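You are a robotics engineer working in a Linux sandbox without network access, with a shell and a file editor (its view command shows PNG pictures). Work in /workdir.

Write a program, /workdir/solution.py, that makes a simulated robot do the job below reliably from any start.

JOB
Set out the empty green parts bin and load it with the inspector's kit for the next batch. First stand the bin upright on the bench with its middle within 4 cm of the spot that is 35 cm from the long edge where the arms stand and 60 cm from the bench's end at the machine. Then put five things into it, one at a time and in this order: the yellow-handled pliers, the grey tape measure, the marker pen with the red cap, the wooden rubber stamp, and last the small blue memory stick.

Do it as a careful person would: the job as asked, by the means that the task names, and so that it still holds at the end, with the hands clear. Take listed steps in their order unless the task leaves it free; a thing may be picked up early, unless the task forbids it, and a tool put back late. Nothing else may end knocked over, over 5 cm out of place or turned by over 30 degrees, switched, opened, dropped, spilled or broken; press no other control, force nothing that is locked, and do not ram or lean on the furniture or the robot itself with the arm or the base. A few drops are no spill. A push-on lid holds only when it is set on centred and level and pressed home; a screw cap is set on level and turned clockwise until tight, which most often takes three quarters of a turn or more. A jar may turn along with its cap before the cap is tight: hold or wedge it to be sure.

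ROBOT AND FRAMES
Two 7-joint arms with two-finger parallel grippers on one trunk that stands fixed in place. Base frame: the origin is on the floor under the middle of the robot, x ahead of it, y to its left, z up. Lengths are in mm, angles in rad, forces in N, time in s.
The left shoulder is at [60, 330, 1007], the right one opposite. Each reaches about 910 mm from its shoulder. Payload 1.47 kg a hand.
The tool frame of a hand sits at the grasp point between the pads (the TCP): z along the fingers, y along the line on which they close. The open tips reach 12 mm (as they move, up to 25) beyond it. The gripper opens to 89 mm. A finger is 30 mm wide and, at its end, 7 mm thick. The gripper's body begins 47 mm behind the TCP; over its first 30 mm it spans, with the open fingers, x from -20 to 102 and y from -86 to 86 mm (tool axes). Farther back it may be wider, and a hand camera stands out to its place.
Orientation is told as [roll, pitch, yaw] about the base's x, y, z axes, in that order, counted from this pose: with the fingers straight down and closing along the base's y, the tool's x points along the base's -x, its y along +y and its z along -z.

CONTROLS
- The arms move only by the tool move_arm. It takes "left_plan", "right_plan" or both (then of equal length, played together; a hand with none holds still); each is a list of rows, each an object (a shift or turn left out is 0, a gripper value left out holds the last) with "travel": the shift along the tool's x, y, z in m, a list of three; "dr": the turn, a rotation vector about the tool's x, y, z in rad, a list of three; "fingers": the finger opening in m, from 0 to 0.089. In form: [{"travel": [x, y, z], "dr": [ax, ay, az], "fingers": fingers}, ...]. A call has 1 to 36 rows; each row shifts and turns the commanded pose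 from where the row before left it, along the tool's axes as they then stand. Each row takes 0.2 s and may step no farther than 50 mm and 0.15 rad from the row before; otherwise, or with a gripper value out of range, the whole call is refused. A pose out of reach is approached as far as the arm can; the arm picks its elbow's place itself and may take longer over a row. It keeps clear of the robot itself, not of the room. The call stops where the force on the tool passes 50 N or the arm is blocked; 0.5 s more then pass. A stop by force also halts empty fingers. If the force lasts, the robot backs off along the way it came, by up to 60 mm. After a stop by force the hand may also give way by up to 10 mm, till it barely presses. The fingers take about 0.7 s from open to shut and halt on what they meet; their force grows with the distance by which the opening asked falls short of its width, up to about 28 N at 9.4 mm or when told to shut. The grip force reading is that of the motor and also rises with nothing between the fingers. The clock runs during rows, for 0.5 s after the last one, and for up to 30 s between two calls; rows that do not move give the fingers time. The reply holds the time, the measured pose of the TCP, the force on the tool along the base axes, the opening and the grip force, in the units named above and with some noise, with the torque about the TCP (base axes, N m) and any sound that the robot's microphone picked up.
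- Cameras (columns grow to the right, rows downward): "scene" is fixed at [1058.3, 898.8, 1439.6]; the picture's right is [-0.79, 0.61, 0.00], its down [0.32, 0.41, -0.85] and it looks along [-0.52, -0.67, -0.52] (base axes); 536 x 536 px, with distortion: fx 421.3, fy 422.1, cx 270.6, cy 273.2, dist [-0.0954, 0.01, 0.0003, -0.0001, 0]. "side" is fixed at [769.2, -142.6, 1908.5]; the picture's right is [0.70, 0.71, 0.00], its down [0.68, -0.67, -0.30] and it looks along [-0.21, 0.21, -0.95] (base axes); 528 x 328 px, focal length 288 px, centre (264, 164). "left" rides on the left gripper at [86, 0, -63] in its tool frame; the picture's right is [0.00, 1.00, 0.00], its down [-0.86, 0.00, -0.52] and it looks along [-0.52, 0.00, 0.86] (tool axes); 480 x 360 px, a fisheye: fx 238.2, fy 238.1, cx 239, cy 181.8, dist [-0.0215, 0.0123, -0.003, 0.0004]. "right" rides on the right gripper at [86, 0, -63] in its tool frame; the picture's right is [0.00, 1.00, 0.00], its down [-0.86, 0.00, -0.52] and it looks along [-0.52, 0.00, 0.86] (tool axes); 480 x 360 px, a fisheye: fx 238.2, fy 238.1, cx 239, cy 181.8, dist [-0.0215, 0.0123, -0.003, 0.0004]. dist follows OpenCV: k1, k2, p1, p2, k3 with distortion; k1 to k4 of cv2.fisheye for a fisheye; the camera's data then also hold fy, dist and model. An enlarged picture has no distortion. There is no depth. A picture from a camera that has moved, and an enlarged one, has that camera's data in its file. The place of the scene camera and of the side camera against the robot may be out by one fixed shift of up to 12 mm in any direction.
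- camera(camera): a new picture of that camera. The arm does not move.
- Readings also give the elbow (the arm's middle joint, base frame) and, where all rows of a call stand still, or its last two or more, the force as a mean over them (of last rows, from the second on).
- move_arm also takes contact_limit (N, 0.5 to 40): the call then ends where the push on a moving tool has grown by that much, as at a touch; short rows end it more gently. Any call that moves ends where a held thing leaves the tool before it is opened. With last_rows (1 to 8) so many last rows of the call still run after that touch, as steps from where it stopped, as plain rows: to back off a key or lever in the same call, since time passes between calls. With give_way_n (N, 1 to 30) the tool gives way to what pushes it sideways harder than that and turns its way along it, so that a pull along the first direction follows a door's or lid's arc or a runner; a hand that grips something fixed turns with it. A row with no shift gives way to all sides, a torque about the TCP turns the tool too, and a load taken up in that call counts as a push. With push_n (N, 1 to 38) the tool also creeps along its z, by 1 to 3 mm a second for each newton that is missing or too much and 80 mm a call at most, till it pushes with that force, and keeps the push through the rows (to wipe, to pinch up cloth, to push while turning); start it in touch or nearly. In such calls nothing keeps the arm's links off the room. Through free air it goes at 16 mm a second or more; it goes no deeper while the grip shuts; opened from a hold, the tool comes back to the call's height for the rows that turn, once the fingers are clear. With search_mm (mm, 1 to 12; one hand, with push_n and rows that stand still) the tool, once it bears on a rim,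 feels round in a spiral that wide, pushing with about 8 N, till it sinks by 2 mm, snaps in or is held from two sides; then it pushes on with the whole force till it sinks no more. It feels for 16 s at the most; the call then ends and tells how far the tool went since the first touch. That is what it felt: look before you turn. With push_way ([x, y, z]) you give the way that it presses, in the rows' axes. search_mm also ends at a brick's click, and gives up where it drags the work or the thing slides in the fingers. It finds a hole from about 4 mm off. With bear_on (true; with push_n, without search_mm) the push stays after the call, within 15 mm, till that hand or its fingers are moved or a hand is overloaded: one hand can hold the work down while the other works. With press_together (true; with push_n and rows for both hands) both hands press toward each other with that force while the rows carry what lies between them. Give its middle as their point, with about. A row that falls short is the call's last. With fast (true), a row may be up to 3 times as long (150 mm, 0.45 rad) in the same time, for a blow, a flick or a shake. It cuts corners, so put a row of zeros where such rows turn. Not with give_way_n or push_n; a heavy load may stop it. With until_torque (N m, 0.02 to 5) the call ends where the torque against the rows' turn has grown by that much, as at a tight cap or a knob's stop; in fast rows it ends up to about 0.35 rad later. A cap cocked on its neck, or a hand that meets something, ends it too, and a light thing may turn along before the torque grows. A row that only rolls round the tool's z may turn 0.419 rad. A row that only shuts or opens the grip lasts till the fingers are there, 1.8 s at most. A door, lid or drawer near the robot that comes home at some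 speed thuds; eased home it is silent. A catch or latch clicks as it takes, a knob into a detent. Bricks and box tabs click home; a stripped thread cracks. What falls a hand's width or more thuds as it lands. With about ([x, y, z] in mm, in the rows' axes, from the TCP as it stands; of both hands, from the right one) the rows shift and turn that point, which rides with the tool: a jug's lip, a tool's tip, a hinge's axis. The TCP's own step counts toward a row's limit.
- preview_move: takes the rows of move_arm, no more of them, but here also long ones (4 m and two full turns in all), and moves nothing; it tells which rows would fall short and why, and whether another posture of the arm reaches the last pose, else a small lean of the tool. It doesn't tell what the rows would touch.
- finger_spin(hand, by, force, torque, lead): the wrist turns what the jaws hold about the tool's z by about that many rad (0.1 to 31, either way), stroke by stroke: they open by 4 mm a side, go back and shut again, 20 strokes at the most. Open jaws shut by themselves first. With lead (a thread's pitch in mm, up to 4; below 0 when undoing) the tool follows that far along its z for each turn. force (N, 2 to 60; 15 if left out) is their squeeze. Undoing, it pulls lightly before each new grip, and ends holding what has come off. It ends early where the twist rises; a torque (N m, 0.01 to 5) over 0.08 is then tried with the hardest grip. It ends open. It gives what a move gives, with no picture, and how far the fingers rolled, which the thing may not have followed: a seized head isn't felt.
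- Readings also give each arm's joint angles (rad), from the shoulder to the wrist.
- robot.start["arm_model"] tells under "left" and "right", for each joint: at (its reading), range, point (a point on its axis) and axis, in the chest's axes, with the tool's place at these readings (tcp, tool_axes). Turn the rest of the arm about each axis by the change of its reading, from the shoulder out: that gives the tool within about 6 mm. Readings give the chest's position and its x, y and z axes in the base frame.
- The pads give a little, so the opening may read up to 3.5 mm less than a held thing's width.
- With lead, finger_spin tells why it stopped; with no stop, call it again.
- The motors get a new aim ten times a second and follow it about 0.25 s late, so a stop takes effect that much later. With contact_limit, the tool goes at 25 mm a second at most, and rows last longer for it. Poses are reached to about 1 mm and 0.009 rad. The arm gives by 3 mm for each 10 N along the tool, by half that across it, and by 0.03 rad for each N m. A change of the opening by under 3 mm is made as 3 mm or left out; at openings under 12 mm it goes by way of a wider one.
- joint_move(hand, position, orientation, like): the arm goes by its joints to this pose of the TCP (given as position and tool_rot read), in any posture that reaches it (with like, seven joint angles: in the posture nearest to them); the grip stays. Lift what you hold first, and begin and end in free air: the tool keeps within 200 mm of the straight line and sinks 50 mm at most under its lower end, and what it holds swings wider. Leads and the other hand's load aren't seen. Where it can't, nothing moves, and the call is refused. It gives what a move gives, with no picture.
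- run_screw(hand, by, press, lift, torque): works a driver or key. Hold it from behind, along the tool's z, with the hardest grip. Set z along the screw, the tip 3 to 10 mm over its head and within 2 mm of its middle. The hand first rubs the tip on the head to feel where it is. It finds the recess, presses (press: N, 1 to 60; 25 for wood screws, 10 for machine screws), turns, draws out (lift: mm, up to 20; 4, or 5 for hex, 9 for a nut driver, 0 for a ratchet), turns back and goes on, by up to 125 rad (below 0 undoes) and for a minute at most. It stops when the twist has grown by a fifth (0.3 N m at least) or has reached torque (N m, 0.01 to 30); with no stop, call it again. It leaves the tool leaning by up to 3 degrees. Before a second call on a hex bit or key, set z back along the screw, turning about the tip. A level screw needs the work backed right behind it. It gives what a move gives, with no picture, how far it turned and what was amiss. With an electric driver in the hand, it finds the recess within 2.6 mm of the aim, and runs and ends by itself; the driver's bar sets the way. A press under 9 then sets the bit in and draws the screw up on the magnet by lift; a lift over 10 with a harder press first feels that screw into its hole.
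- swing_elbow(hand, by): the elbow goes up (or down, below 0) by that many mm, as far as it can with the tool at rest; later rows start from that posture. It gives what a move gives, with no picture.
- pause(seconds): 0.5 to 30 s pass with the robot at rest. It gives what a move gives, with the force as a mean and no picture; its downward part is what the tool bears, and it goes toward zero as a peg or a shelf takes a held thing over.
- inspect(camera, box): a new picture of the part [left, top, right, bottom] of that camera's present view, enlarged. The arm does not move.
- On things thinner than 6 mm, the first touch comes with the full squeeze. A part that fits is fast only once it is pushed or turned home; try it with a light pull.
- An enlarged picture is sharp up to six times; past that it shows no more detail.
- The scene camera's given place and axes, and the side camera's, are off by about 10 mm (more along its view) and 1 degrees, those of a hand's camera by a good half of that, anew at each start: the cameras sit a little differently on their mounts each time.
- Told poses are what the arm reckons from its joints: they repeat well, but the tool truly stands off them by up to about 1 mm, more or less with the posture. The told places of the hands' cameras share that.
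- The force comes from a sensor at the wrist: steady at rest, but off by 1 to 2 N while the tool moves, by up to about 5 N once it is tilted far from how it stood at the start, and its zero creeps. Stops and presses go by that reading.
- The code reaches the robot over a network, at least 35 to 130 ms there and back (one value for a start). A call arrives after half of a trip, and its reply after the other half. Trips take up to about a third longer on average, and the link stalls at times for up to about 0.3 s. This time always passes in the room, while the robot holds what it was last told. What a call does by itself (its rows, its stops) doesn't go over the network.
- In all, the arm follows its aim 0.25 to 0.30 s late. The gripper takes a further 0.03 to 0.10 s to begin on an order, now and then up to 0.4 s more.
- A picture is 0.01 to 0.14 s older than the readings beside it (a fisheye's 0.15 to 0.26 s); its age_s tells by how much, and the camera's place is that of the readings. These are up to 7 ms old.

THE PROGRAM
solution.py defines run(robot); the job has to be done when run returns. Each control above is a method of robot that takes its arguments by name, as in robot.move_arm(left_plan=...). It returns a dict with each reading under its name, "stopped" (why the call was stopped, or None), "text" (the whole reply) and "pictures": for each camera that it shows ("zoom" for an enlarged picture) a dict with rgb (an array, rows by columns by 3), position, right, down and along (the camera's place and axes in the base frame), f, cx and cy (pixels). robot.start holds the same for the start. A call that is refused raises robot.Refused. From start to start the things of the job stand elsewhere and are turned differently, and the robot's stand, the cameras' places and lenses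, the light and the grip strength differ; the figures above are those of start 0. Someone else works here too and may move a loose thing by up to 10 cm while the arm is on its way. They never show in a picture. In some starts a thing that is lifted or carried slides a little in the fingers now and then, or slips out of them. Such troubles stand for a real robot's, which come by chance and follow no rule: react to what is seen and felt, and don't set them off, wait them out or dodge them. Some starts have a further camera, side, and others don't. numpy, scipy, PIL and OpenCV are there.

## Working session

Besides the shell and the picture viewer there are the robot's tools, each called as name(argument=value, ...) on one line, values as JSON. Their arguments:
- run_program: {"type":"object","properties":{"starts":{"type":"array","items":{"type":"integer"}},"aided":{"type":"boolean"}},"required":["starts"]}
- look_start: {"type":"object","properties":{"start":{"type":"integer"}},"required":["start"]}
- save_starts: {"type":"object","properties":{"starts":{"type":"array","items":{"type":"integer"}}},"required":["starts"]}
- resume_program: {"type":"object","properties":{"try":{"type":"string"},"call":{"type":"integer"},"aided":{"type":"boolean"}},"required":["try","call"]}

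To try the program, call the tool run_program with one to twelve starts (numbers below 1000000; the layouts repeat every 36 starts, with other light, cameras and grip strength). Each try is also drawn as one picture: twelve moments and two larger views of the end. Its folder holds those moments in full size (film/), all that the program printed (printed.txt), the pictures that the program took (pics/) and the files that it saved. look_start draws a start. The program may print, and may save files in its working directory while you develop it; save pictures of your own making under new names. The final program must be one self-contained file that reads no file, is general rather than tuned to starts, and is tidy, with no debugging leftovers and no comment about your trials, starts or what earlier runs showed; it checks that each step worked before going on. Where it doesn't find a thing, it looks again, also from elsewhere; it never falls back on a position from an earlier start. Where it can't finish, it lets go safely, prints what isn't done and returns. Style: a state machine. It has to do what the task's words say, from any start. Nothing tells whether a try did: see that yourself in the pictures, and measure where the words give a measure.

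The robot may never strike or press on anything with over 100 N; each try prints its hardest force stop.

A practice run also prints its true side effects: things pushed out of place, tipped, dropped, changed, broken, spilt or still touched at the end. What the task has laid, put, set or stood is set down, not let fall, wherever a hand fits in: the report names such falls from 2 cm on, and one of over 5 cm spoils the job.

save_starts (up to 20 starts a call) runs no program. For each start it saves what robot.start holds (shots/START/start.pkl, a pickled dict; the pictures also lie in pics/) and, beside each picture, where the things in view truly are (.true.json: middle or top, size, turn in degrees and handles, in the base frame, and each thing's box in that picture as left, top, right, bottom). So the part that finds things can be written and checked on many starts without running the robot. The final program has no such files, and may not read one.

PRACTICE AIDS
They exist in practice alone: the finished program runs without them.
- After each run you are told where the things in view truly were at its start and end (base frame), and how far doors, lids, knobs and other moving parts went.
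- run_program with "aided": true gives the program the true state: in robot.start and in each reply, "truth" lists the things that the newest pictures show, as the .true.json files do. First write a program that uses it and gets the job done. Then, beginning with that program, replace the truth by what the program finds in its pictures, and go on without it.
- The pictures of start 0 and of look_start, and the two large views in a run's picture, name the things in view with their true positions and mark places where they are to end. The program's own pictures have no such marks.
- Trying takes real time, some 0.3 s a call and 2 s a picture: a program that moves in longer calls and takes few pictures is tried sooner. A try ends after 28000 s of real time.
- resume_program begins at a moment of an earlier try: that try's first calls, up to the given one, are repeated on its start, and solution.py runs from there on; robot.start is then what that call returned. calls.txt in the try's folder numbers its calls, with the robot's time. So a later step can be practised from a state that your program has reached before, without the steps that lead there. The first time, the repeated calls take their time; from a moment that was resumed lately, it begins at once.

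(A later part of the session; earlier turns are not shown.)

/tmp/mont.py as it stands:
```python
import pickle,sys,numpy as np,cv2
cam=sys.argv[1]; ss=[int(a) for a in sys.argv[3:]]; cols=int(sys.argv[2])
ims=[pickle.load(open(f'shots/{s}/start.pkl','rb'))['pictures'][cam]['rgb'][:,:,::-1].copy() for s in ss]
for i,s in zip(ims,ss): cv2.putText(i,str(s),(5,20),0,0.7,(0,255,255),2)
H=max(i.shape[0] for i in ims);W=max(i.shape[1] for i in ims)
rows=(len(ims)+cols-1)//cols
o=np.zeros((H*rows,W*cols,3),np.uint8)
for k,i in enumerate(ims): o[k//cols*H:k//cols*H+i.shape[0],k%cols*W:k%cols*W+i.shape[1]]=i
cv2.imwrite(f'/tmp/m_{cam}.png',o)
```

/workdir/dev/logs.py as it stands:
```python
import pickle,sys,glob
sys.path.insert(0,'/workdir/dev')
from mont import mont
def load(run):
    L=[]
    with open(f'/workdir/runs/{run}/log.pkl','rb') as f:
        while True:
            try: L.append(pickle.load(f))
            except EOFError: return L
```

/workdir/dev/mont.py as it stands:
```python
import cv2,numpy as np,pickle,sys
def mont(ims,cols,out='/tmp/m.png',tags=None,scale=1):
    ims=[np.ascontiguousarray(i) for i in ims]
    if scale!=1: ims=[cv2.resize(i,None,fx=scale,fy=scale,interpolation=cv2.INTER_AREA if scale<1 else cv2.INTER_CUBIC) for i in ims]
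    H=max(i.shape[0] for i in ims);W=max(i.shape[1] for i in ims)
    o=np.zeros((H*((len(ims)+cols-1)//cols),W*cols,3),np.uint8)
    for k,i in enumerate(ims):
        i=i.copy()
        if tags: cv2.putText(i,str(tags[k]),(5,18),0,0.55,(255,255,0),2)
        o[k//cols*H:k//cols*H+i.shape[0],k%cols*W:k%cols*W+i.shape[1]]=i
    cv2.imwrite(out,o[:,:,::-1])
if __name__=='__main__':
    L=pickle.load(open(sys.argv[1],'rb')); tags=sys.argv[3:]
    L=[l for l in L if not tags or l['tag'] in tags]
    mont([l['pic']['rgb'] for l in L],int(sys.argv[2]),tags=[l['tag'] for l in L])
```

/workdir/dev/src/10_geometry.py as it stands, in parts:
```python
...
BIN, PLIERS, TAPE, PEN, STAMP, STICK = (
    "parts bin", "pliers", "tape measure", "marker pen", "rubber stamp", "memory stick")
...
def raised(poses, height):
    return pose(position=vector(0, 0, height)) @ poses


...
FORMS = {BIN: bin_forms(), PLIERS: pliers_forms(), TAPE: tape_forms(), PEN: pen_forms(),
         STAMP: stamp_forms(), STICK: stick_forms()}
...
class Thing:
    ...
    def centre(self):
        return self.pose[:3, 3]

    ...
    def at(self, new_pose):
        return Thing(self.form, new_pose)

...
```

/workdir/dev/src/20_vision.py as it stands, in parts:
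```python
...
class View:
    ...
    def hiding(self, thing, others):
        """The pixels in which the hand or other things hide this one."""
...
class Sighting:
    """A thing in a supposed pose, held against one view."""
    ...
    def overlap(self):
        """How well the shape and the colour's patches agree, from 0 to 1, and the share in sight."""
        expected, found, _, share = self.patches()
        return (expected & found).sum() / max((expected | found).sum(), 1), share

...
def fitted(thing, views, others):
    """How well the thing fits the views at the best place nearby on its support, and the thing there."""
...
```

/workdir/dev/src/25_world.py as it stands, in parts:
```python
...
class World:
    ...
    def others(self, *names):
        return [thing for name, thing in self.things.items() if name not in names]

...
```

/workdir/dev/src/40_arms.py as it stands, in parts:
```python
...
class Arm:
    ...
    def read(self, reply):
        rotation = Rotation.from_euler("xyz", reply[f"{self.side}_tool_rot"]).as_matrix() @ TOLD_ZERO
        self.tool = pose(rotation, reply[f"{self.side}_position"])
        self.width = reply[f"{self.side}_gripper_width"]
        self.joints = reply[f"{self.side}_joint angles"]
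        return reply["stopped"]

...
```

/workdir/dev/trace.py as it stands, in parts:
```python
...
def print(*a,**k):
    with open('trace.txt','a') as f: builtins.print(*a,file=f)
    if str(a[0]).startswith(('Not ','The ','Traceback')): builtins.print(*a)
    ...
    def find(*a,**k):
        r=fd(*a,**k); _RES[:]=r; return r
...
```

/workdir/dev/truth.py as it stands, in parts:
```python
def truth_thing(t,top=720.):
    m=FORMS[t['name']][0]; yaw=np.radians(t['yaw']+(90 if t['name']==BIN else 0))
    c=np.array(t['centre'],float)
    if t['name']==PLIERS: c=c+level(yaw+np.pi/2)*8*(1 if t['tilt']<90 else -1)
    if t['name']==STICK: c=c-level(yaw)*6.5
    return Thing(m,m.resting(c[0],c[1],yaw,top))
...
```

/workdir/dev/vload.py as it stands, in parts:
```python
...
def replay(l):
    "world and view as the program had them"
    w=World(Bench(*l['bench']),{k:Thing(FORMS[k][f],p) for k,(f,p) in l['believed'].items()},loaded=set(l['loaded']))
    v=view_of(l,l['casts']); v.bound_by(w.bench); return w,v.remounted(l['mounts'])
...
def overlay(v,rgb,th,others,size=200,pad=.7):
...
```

```bash
cd /workdir/runs; cat 014_start72/trace.txt | cut -c1-220
```

```text
   posture left [-0.546, 0.129, -0.182, 1.689, 0.024, 1.325, 2.41] -> [-0.197, 0.253, 0.127, 1.194, -0.035, 1.696, 0.017] [ 587.  382. 1150.]
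   posture right [1.381, -0.576, -0.773, 2.039, -0.391, 1.538, -2.436] -> [-0.112, 0.253, 0.016, 1.192, -0.005, 1.696, 0.002] [ 588. -383. 1150.]
[56s #31] survey->CHECK top 718.7 spot [841.3   1.5 718.7] yaw -0.0015 clutter 7 doubted set()
   bin f0 [789. 316. 781.] 89 err(1.0,2.8,-1) tilt0
   pliers f0 [ 615. -166.  726.] -129 err(1.4,1.7,-0) tilt1
   measure f0 [ 879. -241.  752.] -39 err(-0.0,-0.4,-3) tilt1
   pen f0 [ 642. -345.  728.] -75 err(1.8,-0.5,0) tilt0
   stamp f0 [559.  63. 758.] -127 err(0.3,1.3,5) tilt0
   stick f0 [ 713. -172.  723.] -107 err(0.4,-1.1,-2) tilt0
   mounts {'left': array([-0.8, -3.8,  0.9,  3.1, -0.9, -7.4]), 'right': array([-0.5,  2. ,  0.1,  9.3, 11.9, -5.5])} cpu29
[56s #31] plan->APPROACH stick f0 right w18 final=False cost 1.0 from [ 713. -172.  723.] to [ 734. -196.  723.] cpu2
   see8 stick f0 0.97 (rival 0.00) [ 712. -174.  723.] moved 1.3 0.02  err(0.1,-2.4,-0) tilt0
[101s #41] grasp->CARRY width 18.0 off [-0.4 -0.4  2.1] cpu0
   let go at [0. 0. 2.] w 18.0
   see9 stick f0 0.90 (rival 0.00) [ 736. -195.  723.] moved 2.9 0.01  err(-0.0,0.6,-1) tilt0
[119s #52] plan->APPROACH bin f0 left w3.0 final=True cost 0.3 from [789. 316. 781.] to [816.  -9. 781.] cpu0
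   see10 bin f0 0.90 (rival 0.47) [788. 313. 781.] moved 2.9 0.01  err(-0.5,0.2,-0) tilt0
[140s #64] grasp->CARRY width 3.2 off [ 0.7 -0.   0.4] cpu0
   let go at [ 1.3 -0.6  3.9] w 2.8
   see11 bin f0 0.97 (rival 0.74) [816. -11. 781.] moved 0.8 0.00  err(-0.5,-0.1,-0) tilt0
[164s #75] plan->APPROACH pliers f0 right w50 final=True cost 2.8 from [ 615. -166.  726.] to [833.  -1. 742.] cpu0
   see12 pliers f0 0.95 (rival 0.60) [ 614. -169.  726.] moved 2.9 0.01  err(0.7,-1.1,-0) tilt1
[186s #86] grasp->CARRY width 49.6 off [ 0.1 -0.6  1.3] cpu0
   let go at [0.  0.8 0.8] w 49.6
   see14 pliers f0 0.94 (rival 0.61) [835.   2. 730.] moved 3.8 0.00 in err(0.5,1.2,-0) tilt1
   see14 bin f0 0.97 (rival 0.81) [815. -13. 781.] moved 2.2 0.01  err(-2.2,-1.6,-0) tilt0
[214s #100] plan->APPROACH measure f0 right w32 final=False cost 3.2 from [ 879. -241.  752.] to [ 635. -157.  752.] cpu2
   see15 measure f0 0.98 (rival 0.07) [ 878. -241.  752.] moved 1.5 0.05  err(-1.4,0.1,0) tilt1
[233s #110] grasp->CARRY width 32.0 off [0.3 0.4 0.2] cpu0
   let go at [0.1 0.6 0.4] w 32.0
   see16 measure f0 0.88 (rival 0.55) [ 634. -157.  752.] moved 1.2 0.03  err(-0.8,0.4,-1) tilt1
[254s #121] plan->APPROACH measure f0 right w32 final=True cost 0.8 from [ 634. -157.  752.] to [759. -55. 756.] cpu0
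   see17 measure f0 0.97 (rival 0.54) [ 635. -158.  752.] moved 1.7 0.04  err(0.4,-0.8,1) tilt1
[271s #131] grasp->CARRY width 32.0 off [0.7 0.9 0.7] cpu0
   stop right [ 660.3 -142.8  900.3] stopped in row 8 (right hand): the held thing left the tool; the commanded pose is now the [-0.4, -0.1, -0.3]
   NOT ARRIVED [753. -53. 958.] [ 660. -143.  900.] [-0.075, 0.419, 0.342, 1.841, 0.323, 0.599, -0.927]
The tape measure slipped out of the fingers.
[279s #134] transport->CHECK width 0.0 off [-93.1 -90.4 211.1] cpu0
   see18 measure f0 0.72 (rival 0.35) [ 677. -134.  770.] moved 17.0 0.22  err(0.7,0.6,1) tilt1
[284s #138] plan->APPROACH measure f0 right w32 final=True cost 0.8 from [ 677. -134.  770.] to [759. -55. 756.] cpu0
   see19 measure f0 0.74 (rival 0.51) [ 679. -133.  770.] moved 2.9 0.04  err(3.2,2.1,-1) tilt1
[298s #148] grasp->CARRY width 32.0 off [0.5 0.5 0. ] cpu0
   let go at [-0.1  0.4 18.4] w 32.0
   see21 measure f0 0.76 (rival 0.63) [756. -55. 752.] moved 18.3 0.02 in err(-0.0,-0.2,0) tilt1
   see21 bin f0 0.97 (rival 0.00) [815. -13. 781.] moved 0.3 0.00  err(-2.4,-1.7,-0) tilt0
[324s #161] plan->APPROACH pen f0 right w17 final=True cost 1.5 from [ 642. -345.  728.] to [831.   9. 747.] cpu0
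   see22 pen f0 0.92 (rival 0.72) [ 640. -343.  728.] moved 2.3 0.01  err(0.1,1.0,-0) tilt0
[344s #171] grasp->CARRY width 16.8 off [0.  0.4 0.4] cpu0
   let go at [ 0.4 -0.2  2.8] w 16.8
   see24 pen f0 0.88 (rival 0.40) [836.   5. 743.] moved 5.4 0.01 in err(0.0,1.1,-1) tilt21
   see24 bin f0 0.96 (rival 0.79) [815. -12. 781.] moved 0.4 0.00  err(-2.4,-1.3,-0) tilt0
[372s #184] plan->APPROACH stamp f0 right w32 final=True cost 0.5 from [559.  63. 758.] to [744.  -8. 761.] cpu0
   see25 stamp f0 0.92 (rival 0.35) [557.  63. 758.] moved 2.5 0.09  err(-2.1,0.9,-0) tilt0
[388s #194] grasp->CARRY width 31.2 off [-0.1  0.3  0.2] cpu0
   stop right [697.1  13.5 971.8] stopped in row 20 (right hand): the held thing left the tool; the commanded pose is now th [-0.5, -0.7, -0.3]
   NOT ARRIVED [743. -11. 970.] [697.  14. 972.] [0.248, 0.716, 0.337, 1.145, -0.098, 1.007, -0.279]
The rubber stamp slipped out of the fingers.
[399s #197] transport->CHECK width 0.0 off [-45.9  24.4 268.8] cpu0
   see26 stamp f0 0.92 (rival 0.33) [640. -31. 758.] moved 72.8 1.80  err(0.2,-0.0,-1) tilt0
[404s #201] plan->APPROACH stamp f0 right w32 final=True cost 0.6 from [640. -31. 758.] to [744.  -8. 761.] cpu0
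   see27 stamp f0 0.94 (rival 0.37) [639. -30. 758.] moved 1.9 0.01  err(-1.4,0.9,-1) tilt0
[420s #211] grasp->CARRY width 31.2 off [0.1 0.  0.2] cpu0
   stop right [659.  -23.5 970.2] stopped in row 8 (right hand): the held thing left the tool; the commanded pose is now the [-0.5, -0.3, 0.0]
   NOT ARRIVED [743. -11. 970.] [659. -24. 970.] [0.572, 0.511, -0.037, 1.431, -0.286, 0.96, 0.787]
The rubber stamp slipped out of the fingers.
[428s #214] transport->CHECK width 0.0 off [-83.5 -12.6 267.7] cpu0
   see28 stamp f1 0.66 (rival 0.27) [578.  74. 735.] moved 133.9 1.87  err(-0.8,0.6,-2) tilt89
[433s #218] plan->APPROACH stamp f1 left w32 final=False cost 1.5 from [578.  74. 735.] to [578.  73. 758.] cpu2
   see29 stamp f1 0.80 (rival 0.47) [579.  71. 735.] moved 3.0 0.03  err(0.5,-2.1,0) tilt89
[456s #230] grasp->CARRY width 30.4 off [ 0.2 -0.5  1. ] cpu0
   let go at [ 0.3  0.  -0.7] w 30.4
   see30 stamp f0 0.94 (rival 0.34) [579.  74. 758.] moved 1.3 0.03  err(0.3,1.1,-1) tilt0
[480s #242] plan->APPROACH stamp f0 right w32 final=True cost 0.5 from [579.  74. 758.] to [744.  -8. 761.] cpu0
   see31 stamp f0 0.95 (rival 0.35) [579.  73. 758.] moved 1.6 0.02  err(-0.1,-0.5,0) tilt0
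[502s #253] grasp->CARRY width 31.2 off [-0.   0.2  0.5] cpu0
   let go at [ 0.  -0.8  2.8] w 30.8
   see33 stamp f0 0.83 (rival 0.44) [745.  -9. 758.] moved 5.9 0.07 in err(-0.1,-0.4,-3) tilt0
   see33 bin f0 0.97 (rival 0.00) [814. -12. 781.] moved 0.3 0.00  err(-2.6,-1.4,-0) tilt0
[528s #266] plan->APPROACH stick f0 right w18 final=True cost 2.8 from [ 736. -195.  723.] to [815.   1. 762.] cpu0
   see34 stick f0 0.97 (rival 0.00) [ 735. -196.  723.] moved 2.3 0.02  err(-1.5,-1.1,0) tilt0
[546s #277] grasp->CARRY width 18.0 off [-0.1 -0.2  2.4] cpu0
   stop right [ 759.3 -152.2  918.3] stopped in row 7 (right hand): the held thing left the tool; the commanded pose is now the [-0.4, -0.2, 0.0]
   NOT ARRIVED [810.   0. 875.] [ 759. -152.  918.] [0.241, 0.726, -0.033, 1.234, 0.176, 0.906, -0.518]
The memory stick slipped out of the fingers.
[554s #280] transport->CHECK width 0.0 off [ -51.3 -152.1  230.7] cpu0
   see35 stick NOT SEEN [(np.float64(0.5), 0, array([ 761., -196.,  723.])), (np.float64(0.5), 0, array([ 761., -196.,  723.]))] [762.0, -187.0, 729.0]
   see36 stick NOT SEEN [(np.float64(0.51), 0, array([ 762., -194.,  723.])), (np.float64(0.51), 0, array([ 762., -194.,  723.]))] [762.0, -187.0, 729.0]
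   see38 stick NOT SEEN [(np.float64(0.5), 0, array([ 761., -193.,  723.])), (np.float64(0.5), 0, array([ 761., -193.,  723.]))] [762.0, -187.0, 729.0]
   see40 stick NOT SEEN [(np.float64(0.49), 0, array([ 761., -193.,  723.])), (np.float64(0.49), 0, array([ 761., -193.,  723.]))] [762.0, -187.0, 729.0]
   see42 stick NOT SEEN [(np.float64(0.49), 0, array([ 761., -193.,  723.])), (np.float64(0.49), 0, array([ 761., -194.,  723.]))] [762.0, -187.0, 729.0]
   see44 stick NOT SEEN [(np.float64(0.49), 0, array([ 761., -193.,  723.])), (np.float64(0.49), 0, array([ 761., -193.,  723.]))] [762.0, -187.0, 729.0]
   see46 stick NOT SEEN [(np.float64(0.5), 0, array([ 761., -193.,  723.])), (np.float64(0.5), 0, array([ 761., -194.,  723.]))] [762.0, -187.0, 729.0]
   see50 stick NOT SEEN [(np.float64(0.5), 0, array([ 761., -193.,  723.])), (np.float64(0.5), 0, array([ 761., -193.,  723.]))] [762.0, -187.0, 729.0]
   see52 stick NOT SEEN [(np.float64(0.51), 0, array([ 762., -193.,  723.])), (np.float64(0.51), 0, array([ 762., -193.,  723.]))] [762.0, -187.0, 729.0]
[674s #363] check->GIVE_UP  cpu3
[674s #363] give_up->FINISH  cpu0
Not finished, since the memory stick can't be found. Not done: loading the memory stick.
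[678s #364] finish->DONE bin [814.4 -12.4 781.2] spot [841.3   1.5 718.7] loaded 4 cpu0
```

View /workdir/runs/014_start72/film.png

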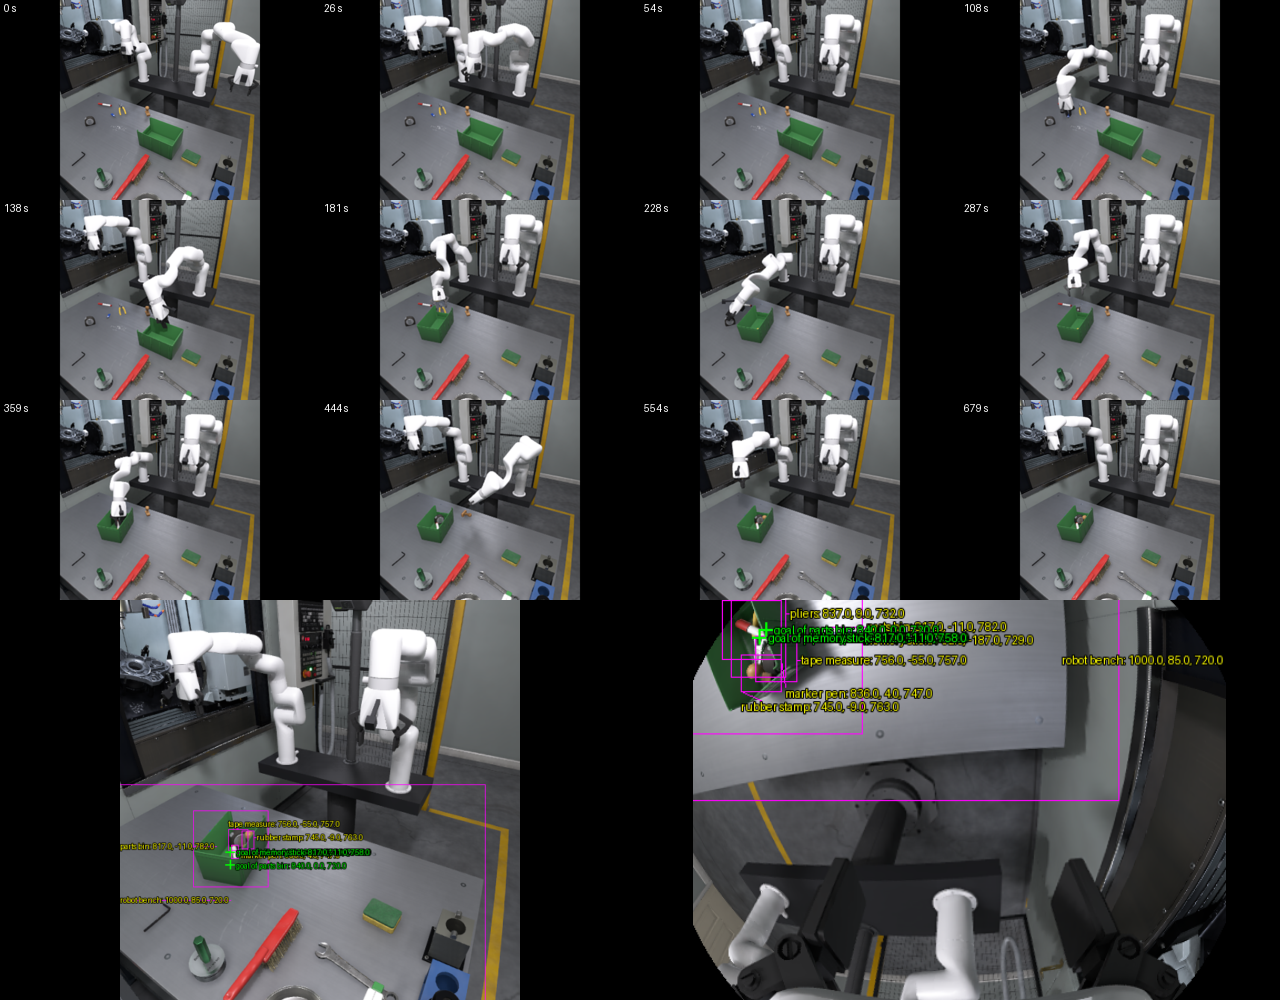

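```bash
cd /workdir/dev; cat vload.py; for s in 44 73 74 75 76; do echo == $s; grep -v "^   see.*err([-0-9.]*,[-0-9.]*,[-0-9]*) tilt[0-9]*$" ../runs/014_start$s/trace.txt | cut -c1-200; done
```

```text
import sys,glob,os,time,pickle
for f in('src/10_geometry','src/20_vision','src/25_world','src/22_survey','src/30_planner','src/40_arms','src/50_eyes','truth'): exec(compile(open(f'/workdir/dev/{f}.py').read(),f,'exec'))
from logs import load,mont
np.set_printoptions(suppress=True,linewidth=170,precision=2)
def runs_of(*pre): return [os.path.basename(os.path.dirname(p)) for p in sorted(glob.glob('/workdir/runs/0*/log.pkl')) if os.path.basename(os.path.dirname(p))[:3] in pre]
def casts(L): return {s:colour_cast([l['pic'] for l in L if l['tag']=='survey' and l['side']==s]) for s in SHOULDER}
def view_of(l,C): return View(l['side'],l['pic'],l['tool'],l['width'],C[l['side']])
def replay(l):
    "world and view as the program had them"
    w=World(Bench(*l['bench']),{k:Thing(FORMS[k][f],p) for k,(f,p) in l['believed'].items()},loaded=set(l['loaded']))
    v=view_of(l,l['casts']); v.bound_by(w.bench); return w,v.remounted(l['mounts'])
PAL={'red':(255,0,0),'wood':(255,140,0),'yellow':(255,255,0),'green':(0,200,0),'blue':(0,80,255),'dark':(255,0,255)}
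def paint(v,rgb):
    im=(rgb*.6).astype(np.uint8)
    for c,k in PAL.items(): im[v.mask(c)]=k
    cs,_=cv2.findContours(v.blind.astype(np.uint8),cv2.RETR_LIST,cv2.CHAIN_APPROX_NONE); cv2.drawContours(im,cs,-1,(0,255,255),1)
    return im
def overlay(v,rgb,th,others,size=200,pad=.7):
    s=Sighting(th,v,v.hiding(th,others)); px=v.pixels(th.points); c=(px.min(0)+px.max(0))/2; h=np.ptp(px,axis=0).max()*pad; k=size/2/h
    M=np.array([[k,0,size/2-c[0]*k],[0,k,size/2-c[1]*k]]); im=cv2.warpAffine(rgb,M,(size,size),flags=cv2.INTER_CUBIC)
    im=(255*(im/255.)**.7).astype(np.uint8)
    m=cv2.warpAffine(v.mask(COLOUR[th.name]).astype(np.uint8)*255,M,(size,size))>127
    cv2.drawContours(im,cv2.findContours(m.astype(np.uint8),cv2.RETR_LIST,cv2.CHAIN_APPROX_NONE)[0],-1,(0,255,255),1)
    for p in (v.pixels(place(th.pose,s.edge_points()))-c)*k+size/2: cv2.circle(im,tuple(int(round(x)) for x in p),1,(255,0,255),-1)
    return im
== 44
   posture left [-0.717, -0.265, -0.021, 2.018, -0.005, 1.391, 2.405] -> [-0.168, 0.253, 0.089, 1.196, -0.028, 1.695, 0.014] [ 588.  383. 1150.]
   posture right [1.415, -0.532, -0.817, 2.066, -0.382, 1.464, -2.426] -> [-0.08, 0.255, -0.024, 1.192, 0.005, 1.695, -0.003] [ 588. -383. 1150.]
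[55s #30] survey->CHECK top 719.3 spot [841.5  49.9 719.3] yaw -0.0002 clutter 12 doubted set()
   bin f0 [750. 265. 782.] -91 err(-0.5,0.6,-0) tilt0
   pliers f0 [544. -61. 727.] -96 err(0.9,0.0,-0) tilt1
   measure f0 [ 823. -231.  753.] 104 err(-0.3,-0.4,-2) tilt1
   pen f0 [ 648. -292.  728.] 91 err(0.2,-0.5,0) tilt0
   stamp f0 [625.  73. 758.] -64 err(-0.0,-0.9,-2) tilt0
   stick f0 [ 768. -128.  724.] 122 err(2.2,-3.1,0) tilt0
   mounts {'left': array([-0.6, -3.7,  1.6, 11.1,  0.9, -1.1]), 'right': array([ 7.5,  3.4, -1. , -6.6, 11.7,  3.3])} cpu26
[55s #30] plan->APPROACH stick f0 right w18 final=False cost 2.9 from [ 768. -128.  724.] to [ 713. -152.  724.] cpu2
[104s #41] grasp->CARRY width 17.9 off [0.1 0.7 0.7] cpu0
   let go at [ 0.7 -0.2  0.6] w 17.9
[122s #52] plan->APPROACH bin f0 left w3.0 final=True cost 4.0 from [750. 265. 782.] to [816.  38. 782.] cpu0
[143s #63] grasp->CARRY width 3.2 off [-0.3  0.2  0.4] cpu0
   let go at [-0.4 -0.1 19.7] w 3.2
[167s #74] plan->APPROACH pliers f0 right w50 final=True cost 2.8 from [544. -61. 727.] to [829.  48. 743.] cpu0
[189s #85] grasp->CARRY width 49.9 off [-0.1  0.4 -0.3] cpu0
   let go at [-0.4 -0.2 -0.6] w 49.6
[218s #98] plan->APPROACH measure f0 right w71 final=False cost 4.0 from [ 823. -231.  753.] to [ 822. -232.  753.] cpu1
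[236s #108] grasp->CARRY width 72.0 off [-0.   0.3  1.8] cpu0
   let go at [0.1 0.3 1.8] w 72.0
[254s #119] plan->APPROACH measure f0 right w32 final=True cost 0.8 from [ 823. -232.  753.] to [758.  -9. 756.] cpu0
[270s #129] grasp->CARRY width 32.0 off [-0.7  0.9 -0.2] cpu0
   let go at [0.6 0.8 6.9] w 32.0
[299s #143] plan->APPROACH pen f0 right w17 final=True cost 1.7 from [ 648. -292.  728.] to [826.  58. 746.] cpu0
[306s #148] approach->PLAN  cpu0
[306s #148] plan->CHECK {'memory stick'} cpu0
[313s #153] plan->APPROACH pen f0 right w17 final=True cost 1.7 from [ 648. -293.  728.] to [826.  58. 746.] cpu0
[320s #157] approach->PLAN  cpu0
[320s #157] plan->CHECK {'memory stick'} cpu0
[326s #161] plan->APPROACH pen f0 right w17 final=True cost 1.7 from [ 648. -293.  728.] to [826.  58. 746.] cpu0
[344s #171] grasp->CARRY width 16.8 off [ 0.1  0.6 -0. ] cpu0
   let go at [ 0.4 -0.6  1.3] w 16.8
[374s #186] plan->APPROACH stamp f0 right w32 final=True cost 0.8 from [625.  73. 758.] to [743.  39. 762.] cpu0
[390s #196] grasp->CARRY width 31.2 off [0.4 0.2 0.1] cpu0
   let go at [-0.   0.5  1. ] w 31.2
[416s #209] plan->APPROACH stick f0 right w18 final=True cost 4.7 from [ 717. -152.  724.] to [808.  50. 766.] cpu0
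[435s #220] grasp->CARRY width 17.9 off [-0.5  0.3  0.3] cpu0
   let go at [ 0.8  0.5 -1.6] w 17.9
[458s #233] plan->FINISH  cpu0
The bin stands on its spot, with the kit in it.
[464s #235] finish->DONE bin [811.3  36.5 781.8] spot [841.5  49.9 719.3] loaded 5 cpu0
== 73
   posture left [-0.689, -0.265, 0.058, 1.993, 0.016, 1.412, 2.505] -> [-0.164, 0.253, 0.084, 1.194, -0.024, 1.695, 0.014] [ 588.  383. 1150.]
   posture right [1.122, -0.52, -0.429, 1.967, -0.208, 1.653, -2.412] -> [-0.108, 0.248, 0.009, 1.203, -0.002, 1.689, 0.003] [ 587. -383. 1150.]
[58s #31] survey->CHECK top 719.5 spot [891.2 -50.7 719.5] yaw -0.0020 clutter 12 doubted set()
   bin f0 [821.  71. 782.] 87 err(0.8,-0.5,0) tilt0
   pliers f0 [ 587. -138.  727.] 126 err(0.7,-1.1,0) tilt1
   measure f0 [ 900. -258.  753.] -113 err(1.3,-1.8,0) tilt1
   pen f0 [ 737. -310.  728.] -99 err(1.1,-2.8,-0) tilt0
   stamp f0 [591.  17. 758.] 152 err(0.0,-0.5,-2) tilt0
   stick f0 [ 768. -204.  724.] -14 err(0.1,-1.3,-2) tilt0
   mounts {'left': array([ 2.7,  3.6, -3.5,  0.3, -1. ,  1.2]), 'right': array([-0.8, -1.6, -3.4,  1.9, -2.7, -1.6])} cpu27
[58s #31] plan->APPROACH bin f0 left w3.0 final=False cost 1.4 from [821.  71. 782.] to [809.  73. 782.] cpu2
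[111s #43] grasp->CARRY width 3.1 off [-0.3 -1.4  0.8] cpu0
   let go at [1.  0.3 1.1] w 2.8
[132s #55] plan->APPROACH bin f0 right w3.0 final=True cost 0.8 from [811.  75. 782.] to [865. -60. 782.] cpu1
[155s #67] grasp->CARRY width 3.1 off [ 0.3  0.3 -0.1] cpu0
   let go at [ 0.2  0.1 -0.3] w 3.1
[176s #79] plan->APPROACH pliers f0 right w50 final=True cost 3.2 from [ 587. -138.  727.] to [878. -55. 743.] cpu0
[194s #90] grasp->CARRY width 50.0 off [-0.6  0.   0.9] cpu0
   let go at [ 0.7  0.3 -0.4] w 50.0
[222s #103] plan->APPROACH measure f0 right w71 final=False cost 6.6 from [ 900. -258.  753.] to [ 841. -335.  753.] cpu1
[239s #113] grasp->CARRY width 72.1 off [0.2 0.4 0.5] cpu0
   let go at [0.3 0.2 0.6] w 72.1
[258s #124] plan->APPROACH measure f0 right w32 final=True cost 0.8 from [ 841. -336.  753.] to [ 806. -101.  756.] cpu0
[273s #134] grasp->CARRY width 31.8 off [-0.1  0.2 -0.3] cpu0
   let go at [ 1.   0.4 22.5] w 31.8
[299s #147] plan->APPROACH pen f0 right w17 final=True cost 2.2 from [ 737. -310.  728.] to [882. -43. 752.] cpu0
[317s #157] grasp->CARRY width 19.9 off [-0.7  0.1  0.5] cpu0
   let go at [ 0.7  0.2 -2. ] w 19.9
[343s #171] plan->APPROACH stamp f0 right w32 final=True cost 0.8 from [591.  17. 758.] to [795. -52. 762.] cpu0
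[360s #182] grasp->CARRY width 31.1 off [0.6 0.3 0.4] cpu0
   let go at [0.2 0.4 1.3] w 31.1
[386s #195] plan->APPROACH stick f0 right w58 final=False cost 8.2 from [ 768. -204.  724.] to [ 774. -246.  724.] cpu2
[405s #205] grasp->CARRY width 58.1 off [-0.2 -0.6 -0. ] cpu0
   let go at [ 0.2 -0.4 -0. ] w 58.1
[423s #216] plan->APPROACH stick f0 right w18 final=True cost 4.3 from [ 769. -242.  724.] to [867. -48. 769.] cpu0
[438s #226] grasp->CARRY width 17.8 off [ 0.1 -0.1  0.3] cpu0
   let go at [-0.4  0.4 -3.6] w 17.8
   see30 stick f0 0.41 (rival 0.00) [867. -29. 724.] moved 26.6 2.04 in err(-4.7,-7.0,-7) tilt32 BAD
   see30 DOUBT pen 0.81 [ 30. -21.   0.] 0.22 err(-30.0,19.0,-13) tilt117 BAD
[462s #239] plan->CHECK {'marker pen'} cpu0
[466s #243] plan->FINISH  cpu0
The bin stands on its spot, with the kit in it.
[471s #244] finish->DONE bin [864.8 -62.  782. ] spot [891.2 -50.7 719.5] loaded 5 cpu0
== 74
   posture left [-0.798, -0.258, -0.024, 1.927, -0.005, 1.473, 2.321] -> [-0.18, 0.251, 0.105, 1.197, -0.03, 1.693, 0.021] [ 588.  382. 1150.]
   posture right [0.904, -0.278, -0.234, 1.796, -0.063, 1.614, -2.464] -> [-0.115, 0.246, 0.017, 1.203, -0.003, 1.688, 0.005] [ 587. -384. 1150.]
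[56s #31] survey->CHECK top 718.1 spot [840.2  47.8 718.1] yaw -0.0006 clutter 12 doubted set()
   bin f0 [788. 333. 781.] -93 err(-0.1,1.2,-1) tilt0
   pliers f0 [653.  43. 726.] 71 err(-0.2,-0.6,-0) tilt1
   measure f0 [ 786. -144.  752.] 78 err(0.4,-0.5,-1) tilt1
   pen f0 [ 681. -244.  727.] -34 err(1.8,-0.4,0) tilt0
   stamp f0 [552. 194. 757.] 27 err(-0.4,0.4,-1) tilt0
   stick f0 [ 709. -101.  723.] -1 err(2.1,-0.9,-1) tilt0
   mounts {'left': array([-3.6,  6.4,  2.6,  9.8,  4.4, -7. ]), 'right': array([ 0.8,  3.3, -5.2, -1.5, 12.5,  3.3])} cpu27
[56s #31] plan->APPROACH pliers f0 left w50 final=False cost 3.2 from [653.  43. 726.] to [595.  22. 726.] cpu2
[110s #43] grasp->CARRY width 53.2 off [ 0.6 -0.   1.5] cpu0
   let go at [0.5 0.2 2.5] w 52.8
[132s #55] plan->APPROACH stick f0 right w18 final=False cost 3.3 from [ 709. -101.  723.] to [ 672. -131.  723.] cpu3
[155s #66] grasp->CARRY width 18.0 off [-0.   0.1  1.4] cpu0
   let go at [ 1.  -0.5  1.3] w 18.0
[171s #77] plan->APPROACH bin f0 left w3.0 final=True cost 4.1 from [788. 333. 781.] to [815.  36. 781.] cpu0
[191s #88] grasp->CARRY width 3.2 off [0.3 0.7 0.3] cpu0
   stop left [803.4 -47.1 877.5] stopped in row 24 (left hand): the held thing left the tool; the commanded pose is now the [-0.1, -0.4, 0.1]
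   NOT ARRIVED [802. -46. 876.] [803. -47. 878.] [0.827, 1.358, -0.735, 0.602, -0.169, 0.803, 1.264]
The parts bin slipped out of the fingers.
[202s #91] transport->CHECK width 0.0 off [ -4.2   2.5 139.7] cpu0
[208s #96] plan->APPROACH bin f0 left w3.0 final=True cost 0.2 from [809.  53. 781.] to [815.  36. 781.] cpu0
[222s #106] grasp->CARRY width 3.2 off [ 0.4 -0.1  0.4] cpu0
   let go at [ 0.9 -0.2  1.4] w 2.8
[239s #117] plan->APPROACH pliers f0 right w50 final=True cost 2.8 from [595.  24. 726.] to [830.  45. 742.] cpu0
[262s #126] grasp->CHECK width 72.0 off [  0.1  -0.  111.5] cpu0
[267s #130] plan->APPROACH bin f0 left w3.0 final=False cost 1.3 from [814.  34. 781.] to [793. 210. 781.] cpu4
[293s #142] grasp->CARRY width 2.8 off [-0.3  0.2  0.6] cpu0
   let go at [-0.4  0.2  0.8] w 2.8
[312s #154] plan->APPROACH pliers f0 left w50 final=False cost 3.2 from [651.  30. 726.] to [583. -10. 726.] cpu2
[332s #165] grasp->CARRY width 53.6 off [0.1 0.4 2.1] cpu0
   let go at [0.6 0.8 2.5] w 53.6
[350s #176] plan->APPROACH bin f0 left w3.0 final=True cost 0.2 from [791. 210. 781.] to [815.  36. 781.] cpu0
[367s #186] grasp->CARRY width 3.2 off [-0.6 -0.2 -0.6] cpu0
   let go at [ 0.2 -0.1 -0.2] w 2.8
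[387s #198] plan->APPROACH pliers f0 right w50 final=True cost 2.8 from [583. -11. 726.] to [830.  45. 742.] cpu0
[409s #210] grasp->CARRY width 50.0 off [0.1 0.2 1.9] cpu0
   let go at [0.3 0.4 0.9] w 50.0
[437s #223] plan->APPROACH measure f0 right w32 final=True cost 0.8 from [ 786. -144.  752.] to [761. -13. 755.] cpu0
[454s #234] grasp->CARRY width 32.0 off [-0.8  0.2  0.9] cpu0
   let go at [0.8 0.3 1.5] w 32.0
[483s #248] plan->APPROACH pen f0 right w17 final=True cost 1.8 from [ 681. -244.  727.] to [829.  56. 745.] cpu0
[498s #258] grasp->CARRY width 16.8 off [ 0.3 -0.5  1.6] cpu0
   stop right [ 702.2 -173.3  810.8] stopped in row 6 (right hand): the held thing left the tool; the commanded pose is now the [-0.2, 0.2, 0.5]
   NOT ARRIVED [809.  37. 921.] [ 702. -173.  811.] [0.707, 0.684, -0.473, 1.808, -0.096, 0.325, 0.665]
The marker pen slipped out of the fingers.
[506s #261] transport->CHECK width 0.0 off [-106.8 -211.3  143.3] cpu0
[510s #265] plan->APPROACH pen f0 right w17 final=True cost 1.8 from [ 706. -205.  727.] to [829.  56. 745.] cpu0
[525s #275] grasp->CARRY width 16.8 off [ 0.2 -0.   1.7] cpu0
   let go at [ 0.4 -0.4  4.6] w 16.8
[550s #289] plan->APPROACH stamp f0 right w32 final=True cost 0.7 from [552. 194. 757.] to [745.  34. 760.] cpu0
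[569s #299] grasp->CARRY width 31.2 off [ 0.2 -0.1  1.1] cpu0
   let go at [ 0.7 -0.1  2.5] w 31.2
[595s #312] plan->APPROACH stick f0 right w18 final=True cost 3.3 from [ 675. -132.  723.] to [814.  47. 768.] cpu0
[610s #322] grasp->CARRY width 18.0 off [-0.4  0.2  1.1] cpu0
   let go at [-0.6 -0.4 -4.1] w 18.0
   see40 stick NOT SEEN [(np.float64(0.08), 0, array([821.,  48., 741.])), (np.float64(0.05), 0, array([809.,  52., 723.]))] [804.0, 47.0, 745.0]
   see41 stick NOT SEEN [(np.float64(0.08), 0, array([816.,  42., 741.])), (np.float64(0.06), 0, array([810.,  52., 723.]))] [804.0, 47.0, 745.0]
The memory stick was left in the bin, but is hidden there.
[708s #379] plan->FINISH  cpu0
The bin stands on its spot, with the kit in it.
[712s #380] finish->DONE bin [813.2  33.1 780.6] spot [840.2  47.8 718.1] loaded 5 cpu0
== 75
   posture left [-0.686, -0.255, 0.052, 1.902, 0.012, 1.496, 2.505] -> [-0.188, 0.255, 0.117, 1.192, -0.033, 1.698, 0.021] [ 588.  383. 1150.]
   posture right [1.319, -0.707, -0.742, 2.15, -0.454, 1.553, -2.423] -> [-0.126, 0.251, 0.03, 1.197, -0.003, 1.693, 0.0] [ 587. -383. 1150.]
[55s #29] survey->CHECK top 718.9 spot [891.8 -43.9 718.9] yaw 0.0002 clutter 10 doubted set()
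   bin f0 [805. 181. 781.] 15 err(-0.9,-0.8,0) tilt0
   pliers f0 [ 636. -133.  726.] -3 err(0.3,0.2,0) tilt1
   measure f0 [ 856. -310.  752.] -135 err(-1.3,0.8,-4) tilt1
   pen f0 [ 687. -378.  728.] -46 err(1.9,1.3,1) tilt0
   stamp f0 [637. -13. 758.] 28 err(0.0,-0.9,5) tilt0
   stick f0 [ 719. -229.  723.] 4 err(2.6,0.3,-0) tilt0
   mounts {'left': array([-0.2,  2. , -3.9, -7.9,  2.8,  3.1]), 'right': array([4.8, 1. , 9.2, 2.8, 0.4, 5.3])} cpu27
[55s #29] plan->APPROACH bin f0 left w3.0 final=True cost 1.1 from [805. 181. 781.] to [865. -53. 781.] cpu0
[107s #41] grasp->CARRY width 3.1 off [0.3 0.5 0.8] cpu0
   let go at [ 0.2 -0.   1.9] w 2.9
[129s #53] plan->APPROACH pliers f0 right w50 final=False cost 3.9 from [ 636. -133.  726.] to [ 614. -184.  726.] cpu2
[152s #64] grasp->CARRY width 53.6 off [-0.3  0.1  1. ] cpu0
   let go at [0.2 0.6 0.9] w 53.6
[174s #75] plan->APPROACH pliers f0 right w50 final=True cost 3.3 from [ 613. -187.  726.] to [876. -47. 743.] cpu0
[192s #85] grasp->CARRY width 49.9 off [-0.1 -0.3  0.4] cpu0
   let go at [-0.2  0.   0.3] w 49.9
[221s #99] plan->APPROACH measure f0 right w32 final=True cost 0.8 from [ 856. -310.  752.] to [806. -96. 756.] cpu0
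[237s #109] grasp->CARRY width 32.0 off [ 0.4 -0.5  0.8] cpu0
   let go at [1.2 0.2 1.5] w 32.0
[266s #123] plan->APPROACH pen f0 right w17 final=True cost 2.3 from [ 687. -378.  728.] to [882. -36. 752.] cpu0
[282s #133] grasp->CARRY width 16.9 off [-0.6 -0.   0.4] cpu0
   let go at [ 0.5  0.2 -3. ] w 16.9
[309s #147] plan->APPROACH stamp f0 right w32 final=True cost 0.8 from [637. -13. 758.] to [792. -48. 762.] cpu0
[326s #157] grasp->CARRY width 31.2 off [-0.2 -0.1 -0.1] cpu0
   let go at [ 0.2 -0.5  1.3] w 31.2
[355s #170] plan->APPROACH stick f0 right w18 final=True cost 3.6 from [ 719. -229.  723.] to [864. -41. 770.] cpu0
[371s #180] grasp->CARRY width 17.9 off [-0.3 -0.2  0.3] cpu0
   let go at [ -0.3   0.7 -10.4] w 17.9
   see26 DOUBT pen 0.83 [ 23. -14.   0.] 0.24 err(-22.9,12.8,-13) tilt132 BAD
[394s #193] plan->CHECK {'marker pen'} cpu0
[398s #197] plan->FINISH  cpu0
The bin stands on its spot, with the kit in it.
[403s #198] finish->DONE bin [863.9 -56.1 781.4] spot [891.8 -43.9 718.9] loaded 5 cpu0
== 76
   posture left [-0.885, -0.272, 0.258, 1.977, 0.068, 1.429, 2.496] -> [-0.099, 0.248, 0.0, 1.201, -0.003, 1.689, 0.005] [ 588.  383. 1150.]
   posture right [1.295, -0.815, -0.681, 2.108, -0.478, 1.705, -2.424] -> [-0.112, 0.25, 0.016, 1.199, -0.007, 1.691, 0.0] [ 587. -383. 1150.]
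[54s #28] survey->CHECK top 720.5 spot [842.  -47.  720.5] yaw -0.0029 clutter 15 doubted set()
   bin f0 [764.  52. 783.] 82 err(0.2,-1.0,0) tilt0
   pliers f0 [ 557. -156.  728.] 153 err(1.1,-0.4,1) tilt1
   measure f0 [ 802. -318.  754.] 8 err(-0.6,-0.4,2) tilt1
   pen f0 [ 731. -338.  729.] -155 err(77.4,38.5,178) tilt0 BAD
   stamp f0 [571.  38. 759.] -17 err(0.5,-1.0,-0) tilt0
   stick f0 [ 697. -216.  725.] -132 err(1.5,0.4,1) tilt0
   mounts {'left': array([-1.6,  1. ,  2.9,  2.9,  6.3, -2.6]), 'right': array([ 5.1, -0.3, -1.9,  6.2, -8. , -3.8])} cpu28
[54s #28] plan->APPROACH bin f0 right w3.0 final=True cost 0.5 from [764.  52. 783.] to [831. -51. 783.] cpu0
[100s #39] grasp->CARRY width 3.2 off [0.5 0.3 0.8] cpu0
   let go at [-0.2  0.1  0.3] w 2.9
[119s #50] plan->APPROACH pliers f0 right w50 final=True cost 2.8 from [ 557. -156.  728.] to [848. -46. 744.] cpu0
[137s #60] grasp->CARRY width 49.9 off [ 0.3  0.4 -0.3] cpu0
   stop right [ 717.1 -102.6  926.7] stopped in row 14 (right hand): the held thing left the tool; the commanded pose is now th [-0.1, 1.1, 1.2]
   NOT ARRIVED [848. -56. 930.] [ 717. -103.  927.] [0.925, 0.564, -0.641, 1.808, -0.393, 0.243, 1.34]
The pliers slipped out of the fingers.
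[146s #63] transport->CHECK width 0.0 off [-131.5  -47.2  263.5] cpu0
[152s #68] plan->APPROACH bin f0 left w3.0 final=False cost 47.3 from [831. -54. 783.] to [751. 110. 783.] cpu2
[177s #80] grasp->CARRY width 3.2 off [ 0.  -0.6 -0.7] cpu0
   stop left [789.6 147.8 876.6] stopped in row 10 (left hand): the held thing left the tool; the commanded pose is now the [-0.7, 0.7, 0.4]
   NOT ARRIVED [782. 175. 874.] [790. 148. 877.] [-0.117, 0.789, 0.433, 1.487, -0.417, 0.356, 0.075]
The parts bin slipped out of the fingers.
[185s #83] transport->CHECK width 0.0 off [  7.5 -26.8 135.2] cpu0
[190s #87] plan->APPROACH pliers f0 right w50 final=False cost 3.2 from [ 675. -117.  728.] to [ 609. -148.  728.] cpu1
[213s #98] grasp->CARRY width 53.1 off [0.7 0.4 0.3] cpu0
   let go at [0.4 0.6 0.5] w 53.1
[235s #109] plan->APPROACH bin f0 right w3.0 final=True cost 0.4 from [792.  47. 783.] to [831. -51. 783.] cpu0
[252s #119] grasp->CARRY width 3.2 off [0.1 0.1 0.1] cpu0
   let go at [0.6 0.4 0.7] w 2.9
[271s #131] plan->APPROACH pliers f0 right w50 final=True cost 2.8 from [ 610. -147.  728.] to [849. -43. 744.] cpu0
[289s #141] grasp->CARRY width 49.9 off [ 0.6 -0.4 -0.5] cpu0
   let go at [-0.7  0.  -1.6] w 49.9
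[319s #156] plan->APPROACH measure f0 right w32 final=True cost 0.8 from [ 802. -318.  754.] to [774. -92. 757.] cpu0
[337s #167] grasp->CARRY width 32.0 off [-0.3  0.1  0.6] cpu0
   let go at [ 0.1 -0.4  8.2] w 32.0
[363s #180] plan->APPROACH pen f0 right w17 final=True cost 1.4 from [ 731. -338.  729.] to [850. -31. 748.] cpu0
[370s #185] approach->PLAN  cpu0
[370s #185] plan->APPROACH pen f0 right w17 final=True cost 1.4 from [ 654. -377.  729.] to [849. -32. 747.] cpu0
[385s #195] grasp->CARRY width 16.8 off [-0.1 -0.9 -1.1] cpu0
   let go at [0.2 0.1 2.1] w 16.8
[414s #209] plan->APPROACH stamp f0 right w32 final=True cost 0.5 from [571.  38. 759.] to [761. -44. 763.] cpu0
[431s #220] grasp->CARRY width 31.2 off [0.4 0.1 0.7] cpu0
   let go at [-0.5  0.6  1.3] w 31.2
[459s #234] plan->APPROACH stick f0 right w18 final=False cost 3.3 from [ 697. -216.  725.] to [ 700. -221.  725.] cpu2
[478s #244] grasp->CARRY width 17.9 off [-0.  -0.1 -0.8] cpu0
   let go at [-0.2  0.3 -0.7] w 17.9
[496s #255] plan->APPROACH stick f0 right w18 final=True cost 2.8 from [ 701. -222.  725.] to [832. -38. 764.] cpu0
[513s #266] grasp->CARRY width 17.9 off [ 0.9 -0.4 -0.1] cpu0
   let go at [ 0.3 -0.2 -0.7] w 17.9
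[536s #279] plan->FINISH  cpu0
The bin stands on its spot, with the kit in it.
[541s #280] finish->DONE bin [831.4 -51.6 783. ] spot [842.  -47.  720.5] loaded 5 cpu0
```

```bash
cd /workdir/dev; export OMP_NUM_THREADS=1; grep -n "DOUBT\|NOT SEEN" ../runs/014_start44/trace.txt; cat logs.py; python - <<'E'
exec(open('vload.py').read())
ims=[]
for run,idx,name in (('014_start72',35,STICK),('014_start74',40,STICK),('014_start74',41,STICK),('014_start73',30,STICK)):
    L=load(run); l=L[idx]; w,v=replay(l); th=truth_thing(l['truth'][name]); 
    if name in w.loaded: th=th.at(raised(th.pose,l['truth'][name]['centre'][2]-724))
    ims.append(overlay(v,l['pic']['rgb'],th,w.others(name),320,1.6 if run!='014_start72' else .8))
cv2.imwrite('/tmp/m.png',np.hstack(ims)[...,::-1])
E
```

```text
40:   see20 DOUBT stick 0.24 [-1. -4.  0.] 0.39 err(1.4,-0.3,1) tilt0
46:   see22 DOUBT stick 0.25 [ 1. -5.  0.] 0.45 err(0.8,-0.4,0) tilt0
import pickle,sys,glob
sys.path.insert(0,'/workdir/dev')
from mont import mont
def load(run):
    L=[]
    with open(f'/workdir/runs/{run}/log.pkl','rb') as f:
        while True:
            try: L.append(pickle.load(f))
            except EOFError: return L
```

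View /tmp/m.png

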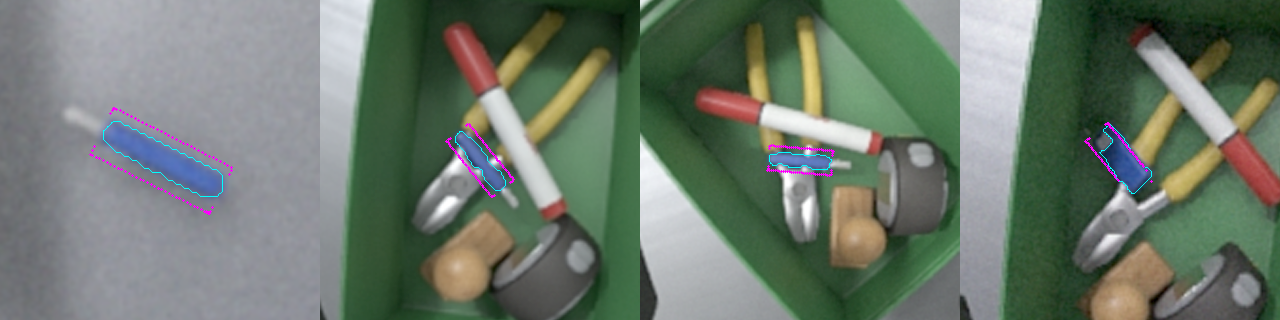

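```bash
cd /workdir/dev; export OMP_NUM_THREADS=1; python - <<'E'
exec(open('vload.py').read())
ims=[];full=[]
for run,idx,name in (('014_start72',18,TAPE),('014_start72',19,TAPE),('014_start44',20,STICK),('014_start44',22,STICK)):
    L=load(run); l=L[idx]; w,v=replay(l); th=truth_thing(l['truth'][name],w.bench.top); 
    ims.append(overlay(v,l['pic']['rgb'],th,w.others(name),320,1.0)); full.append(cv2.resize(l['pic']['rgb'],(320,240)))
    print(run,idx,[(round(s,2),FORMS[name].index(t.form),t.centre.round()) for s,t in sorted(find(name,[v],w.bench,w.others(name)),key=lambda r:-r[0])[:3]],fitted(th,[v],w.others(name))[0],Sighting(th,v,v.hiding(th,w.others(name))).overlap())
cv2.imwrite('/tmp/m.png',np.vstack([np.hstack(ims),np.hstack(full)])[...,::-1])
E
```

```text
014_start72 18 [(np.float64(0.35), 1, array([ 698., -108.,  734.])), (np.float64(0.34), 1, array([ 694., -106.,  734.])), (np.float64(0.34), 1, array([692., -93., 734.]))] 0.7916634796213546 (np.float64(0.7332667332667333), np.float64(1.0))
014_start72 19 [(np.float64(0.51), 0, array([ 697., -109.,  752.])), (np.float64(0.51), 0, array([ 697., -109.,  752.])), (np.float64(0.36), 1, array([ 693., -104.,  734.]))] 0.837029647926719 (np.float64(0.7943815840811549), np.float64(1.0))
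014_start44 20 [(np.float64(0.25), 0, array([ 718., -157.,  724.])), (np.float64(0.25), 0, array([ 718., -157.,  724.])), (np.float64(0.25), 0, array([ 718., -159.,  724.]))] 0.24270973476240965 (np.float64(0.17380352644836272), np.float64(1.0))
014_start44 22 [(np.float64(0.25), 0, array([ 719., -158.,  724.])), (np.float64(0.25), 0, array([ 719., -158.,  724.])), (np.float64(0.25), 0, array([ 719., -158.,  724.]))] 0.2471921854440536 (np.float64(0.17363751584283904), np.float64(1.0))
```

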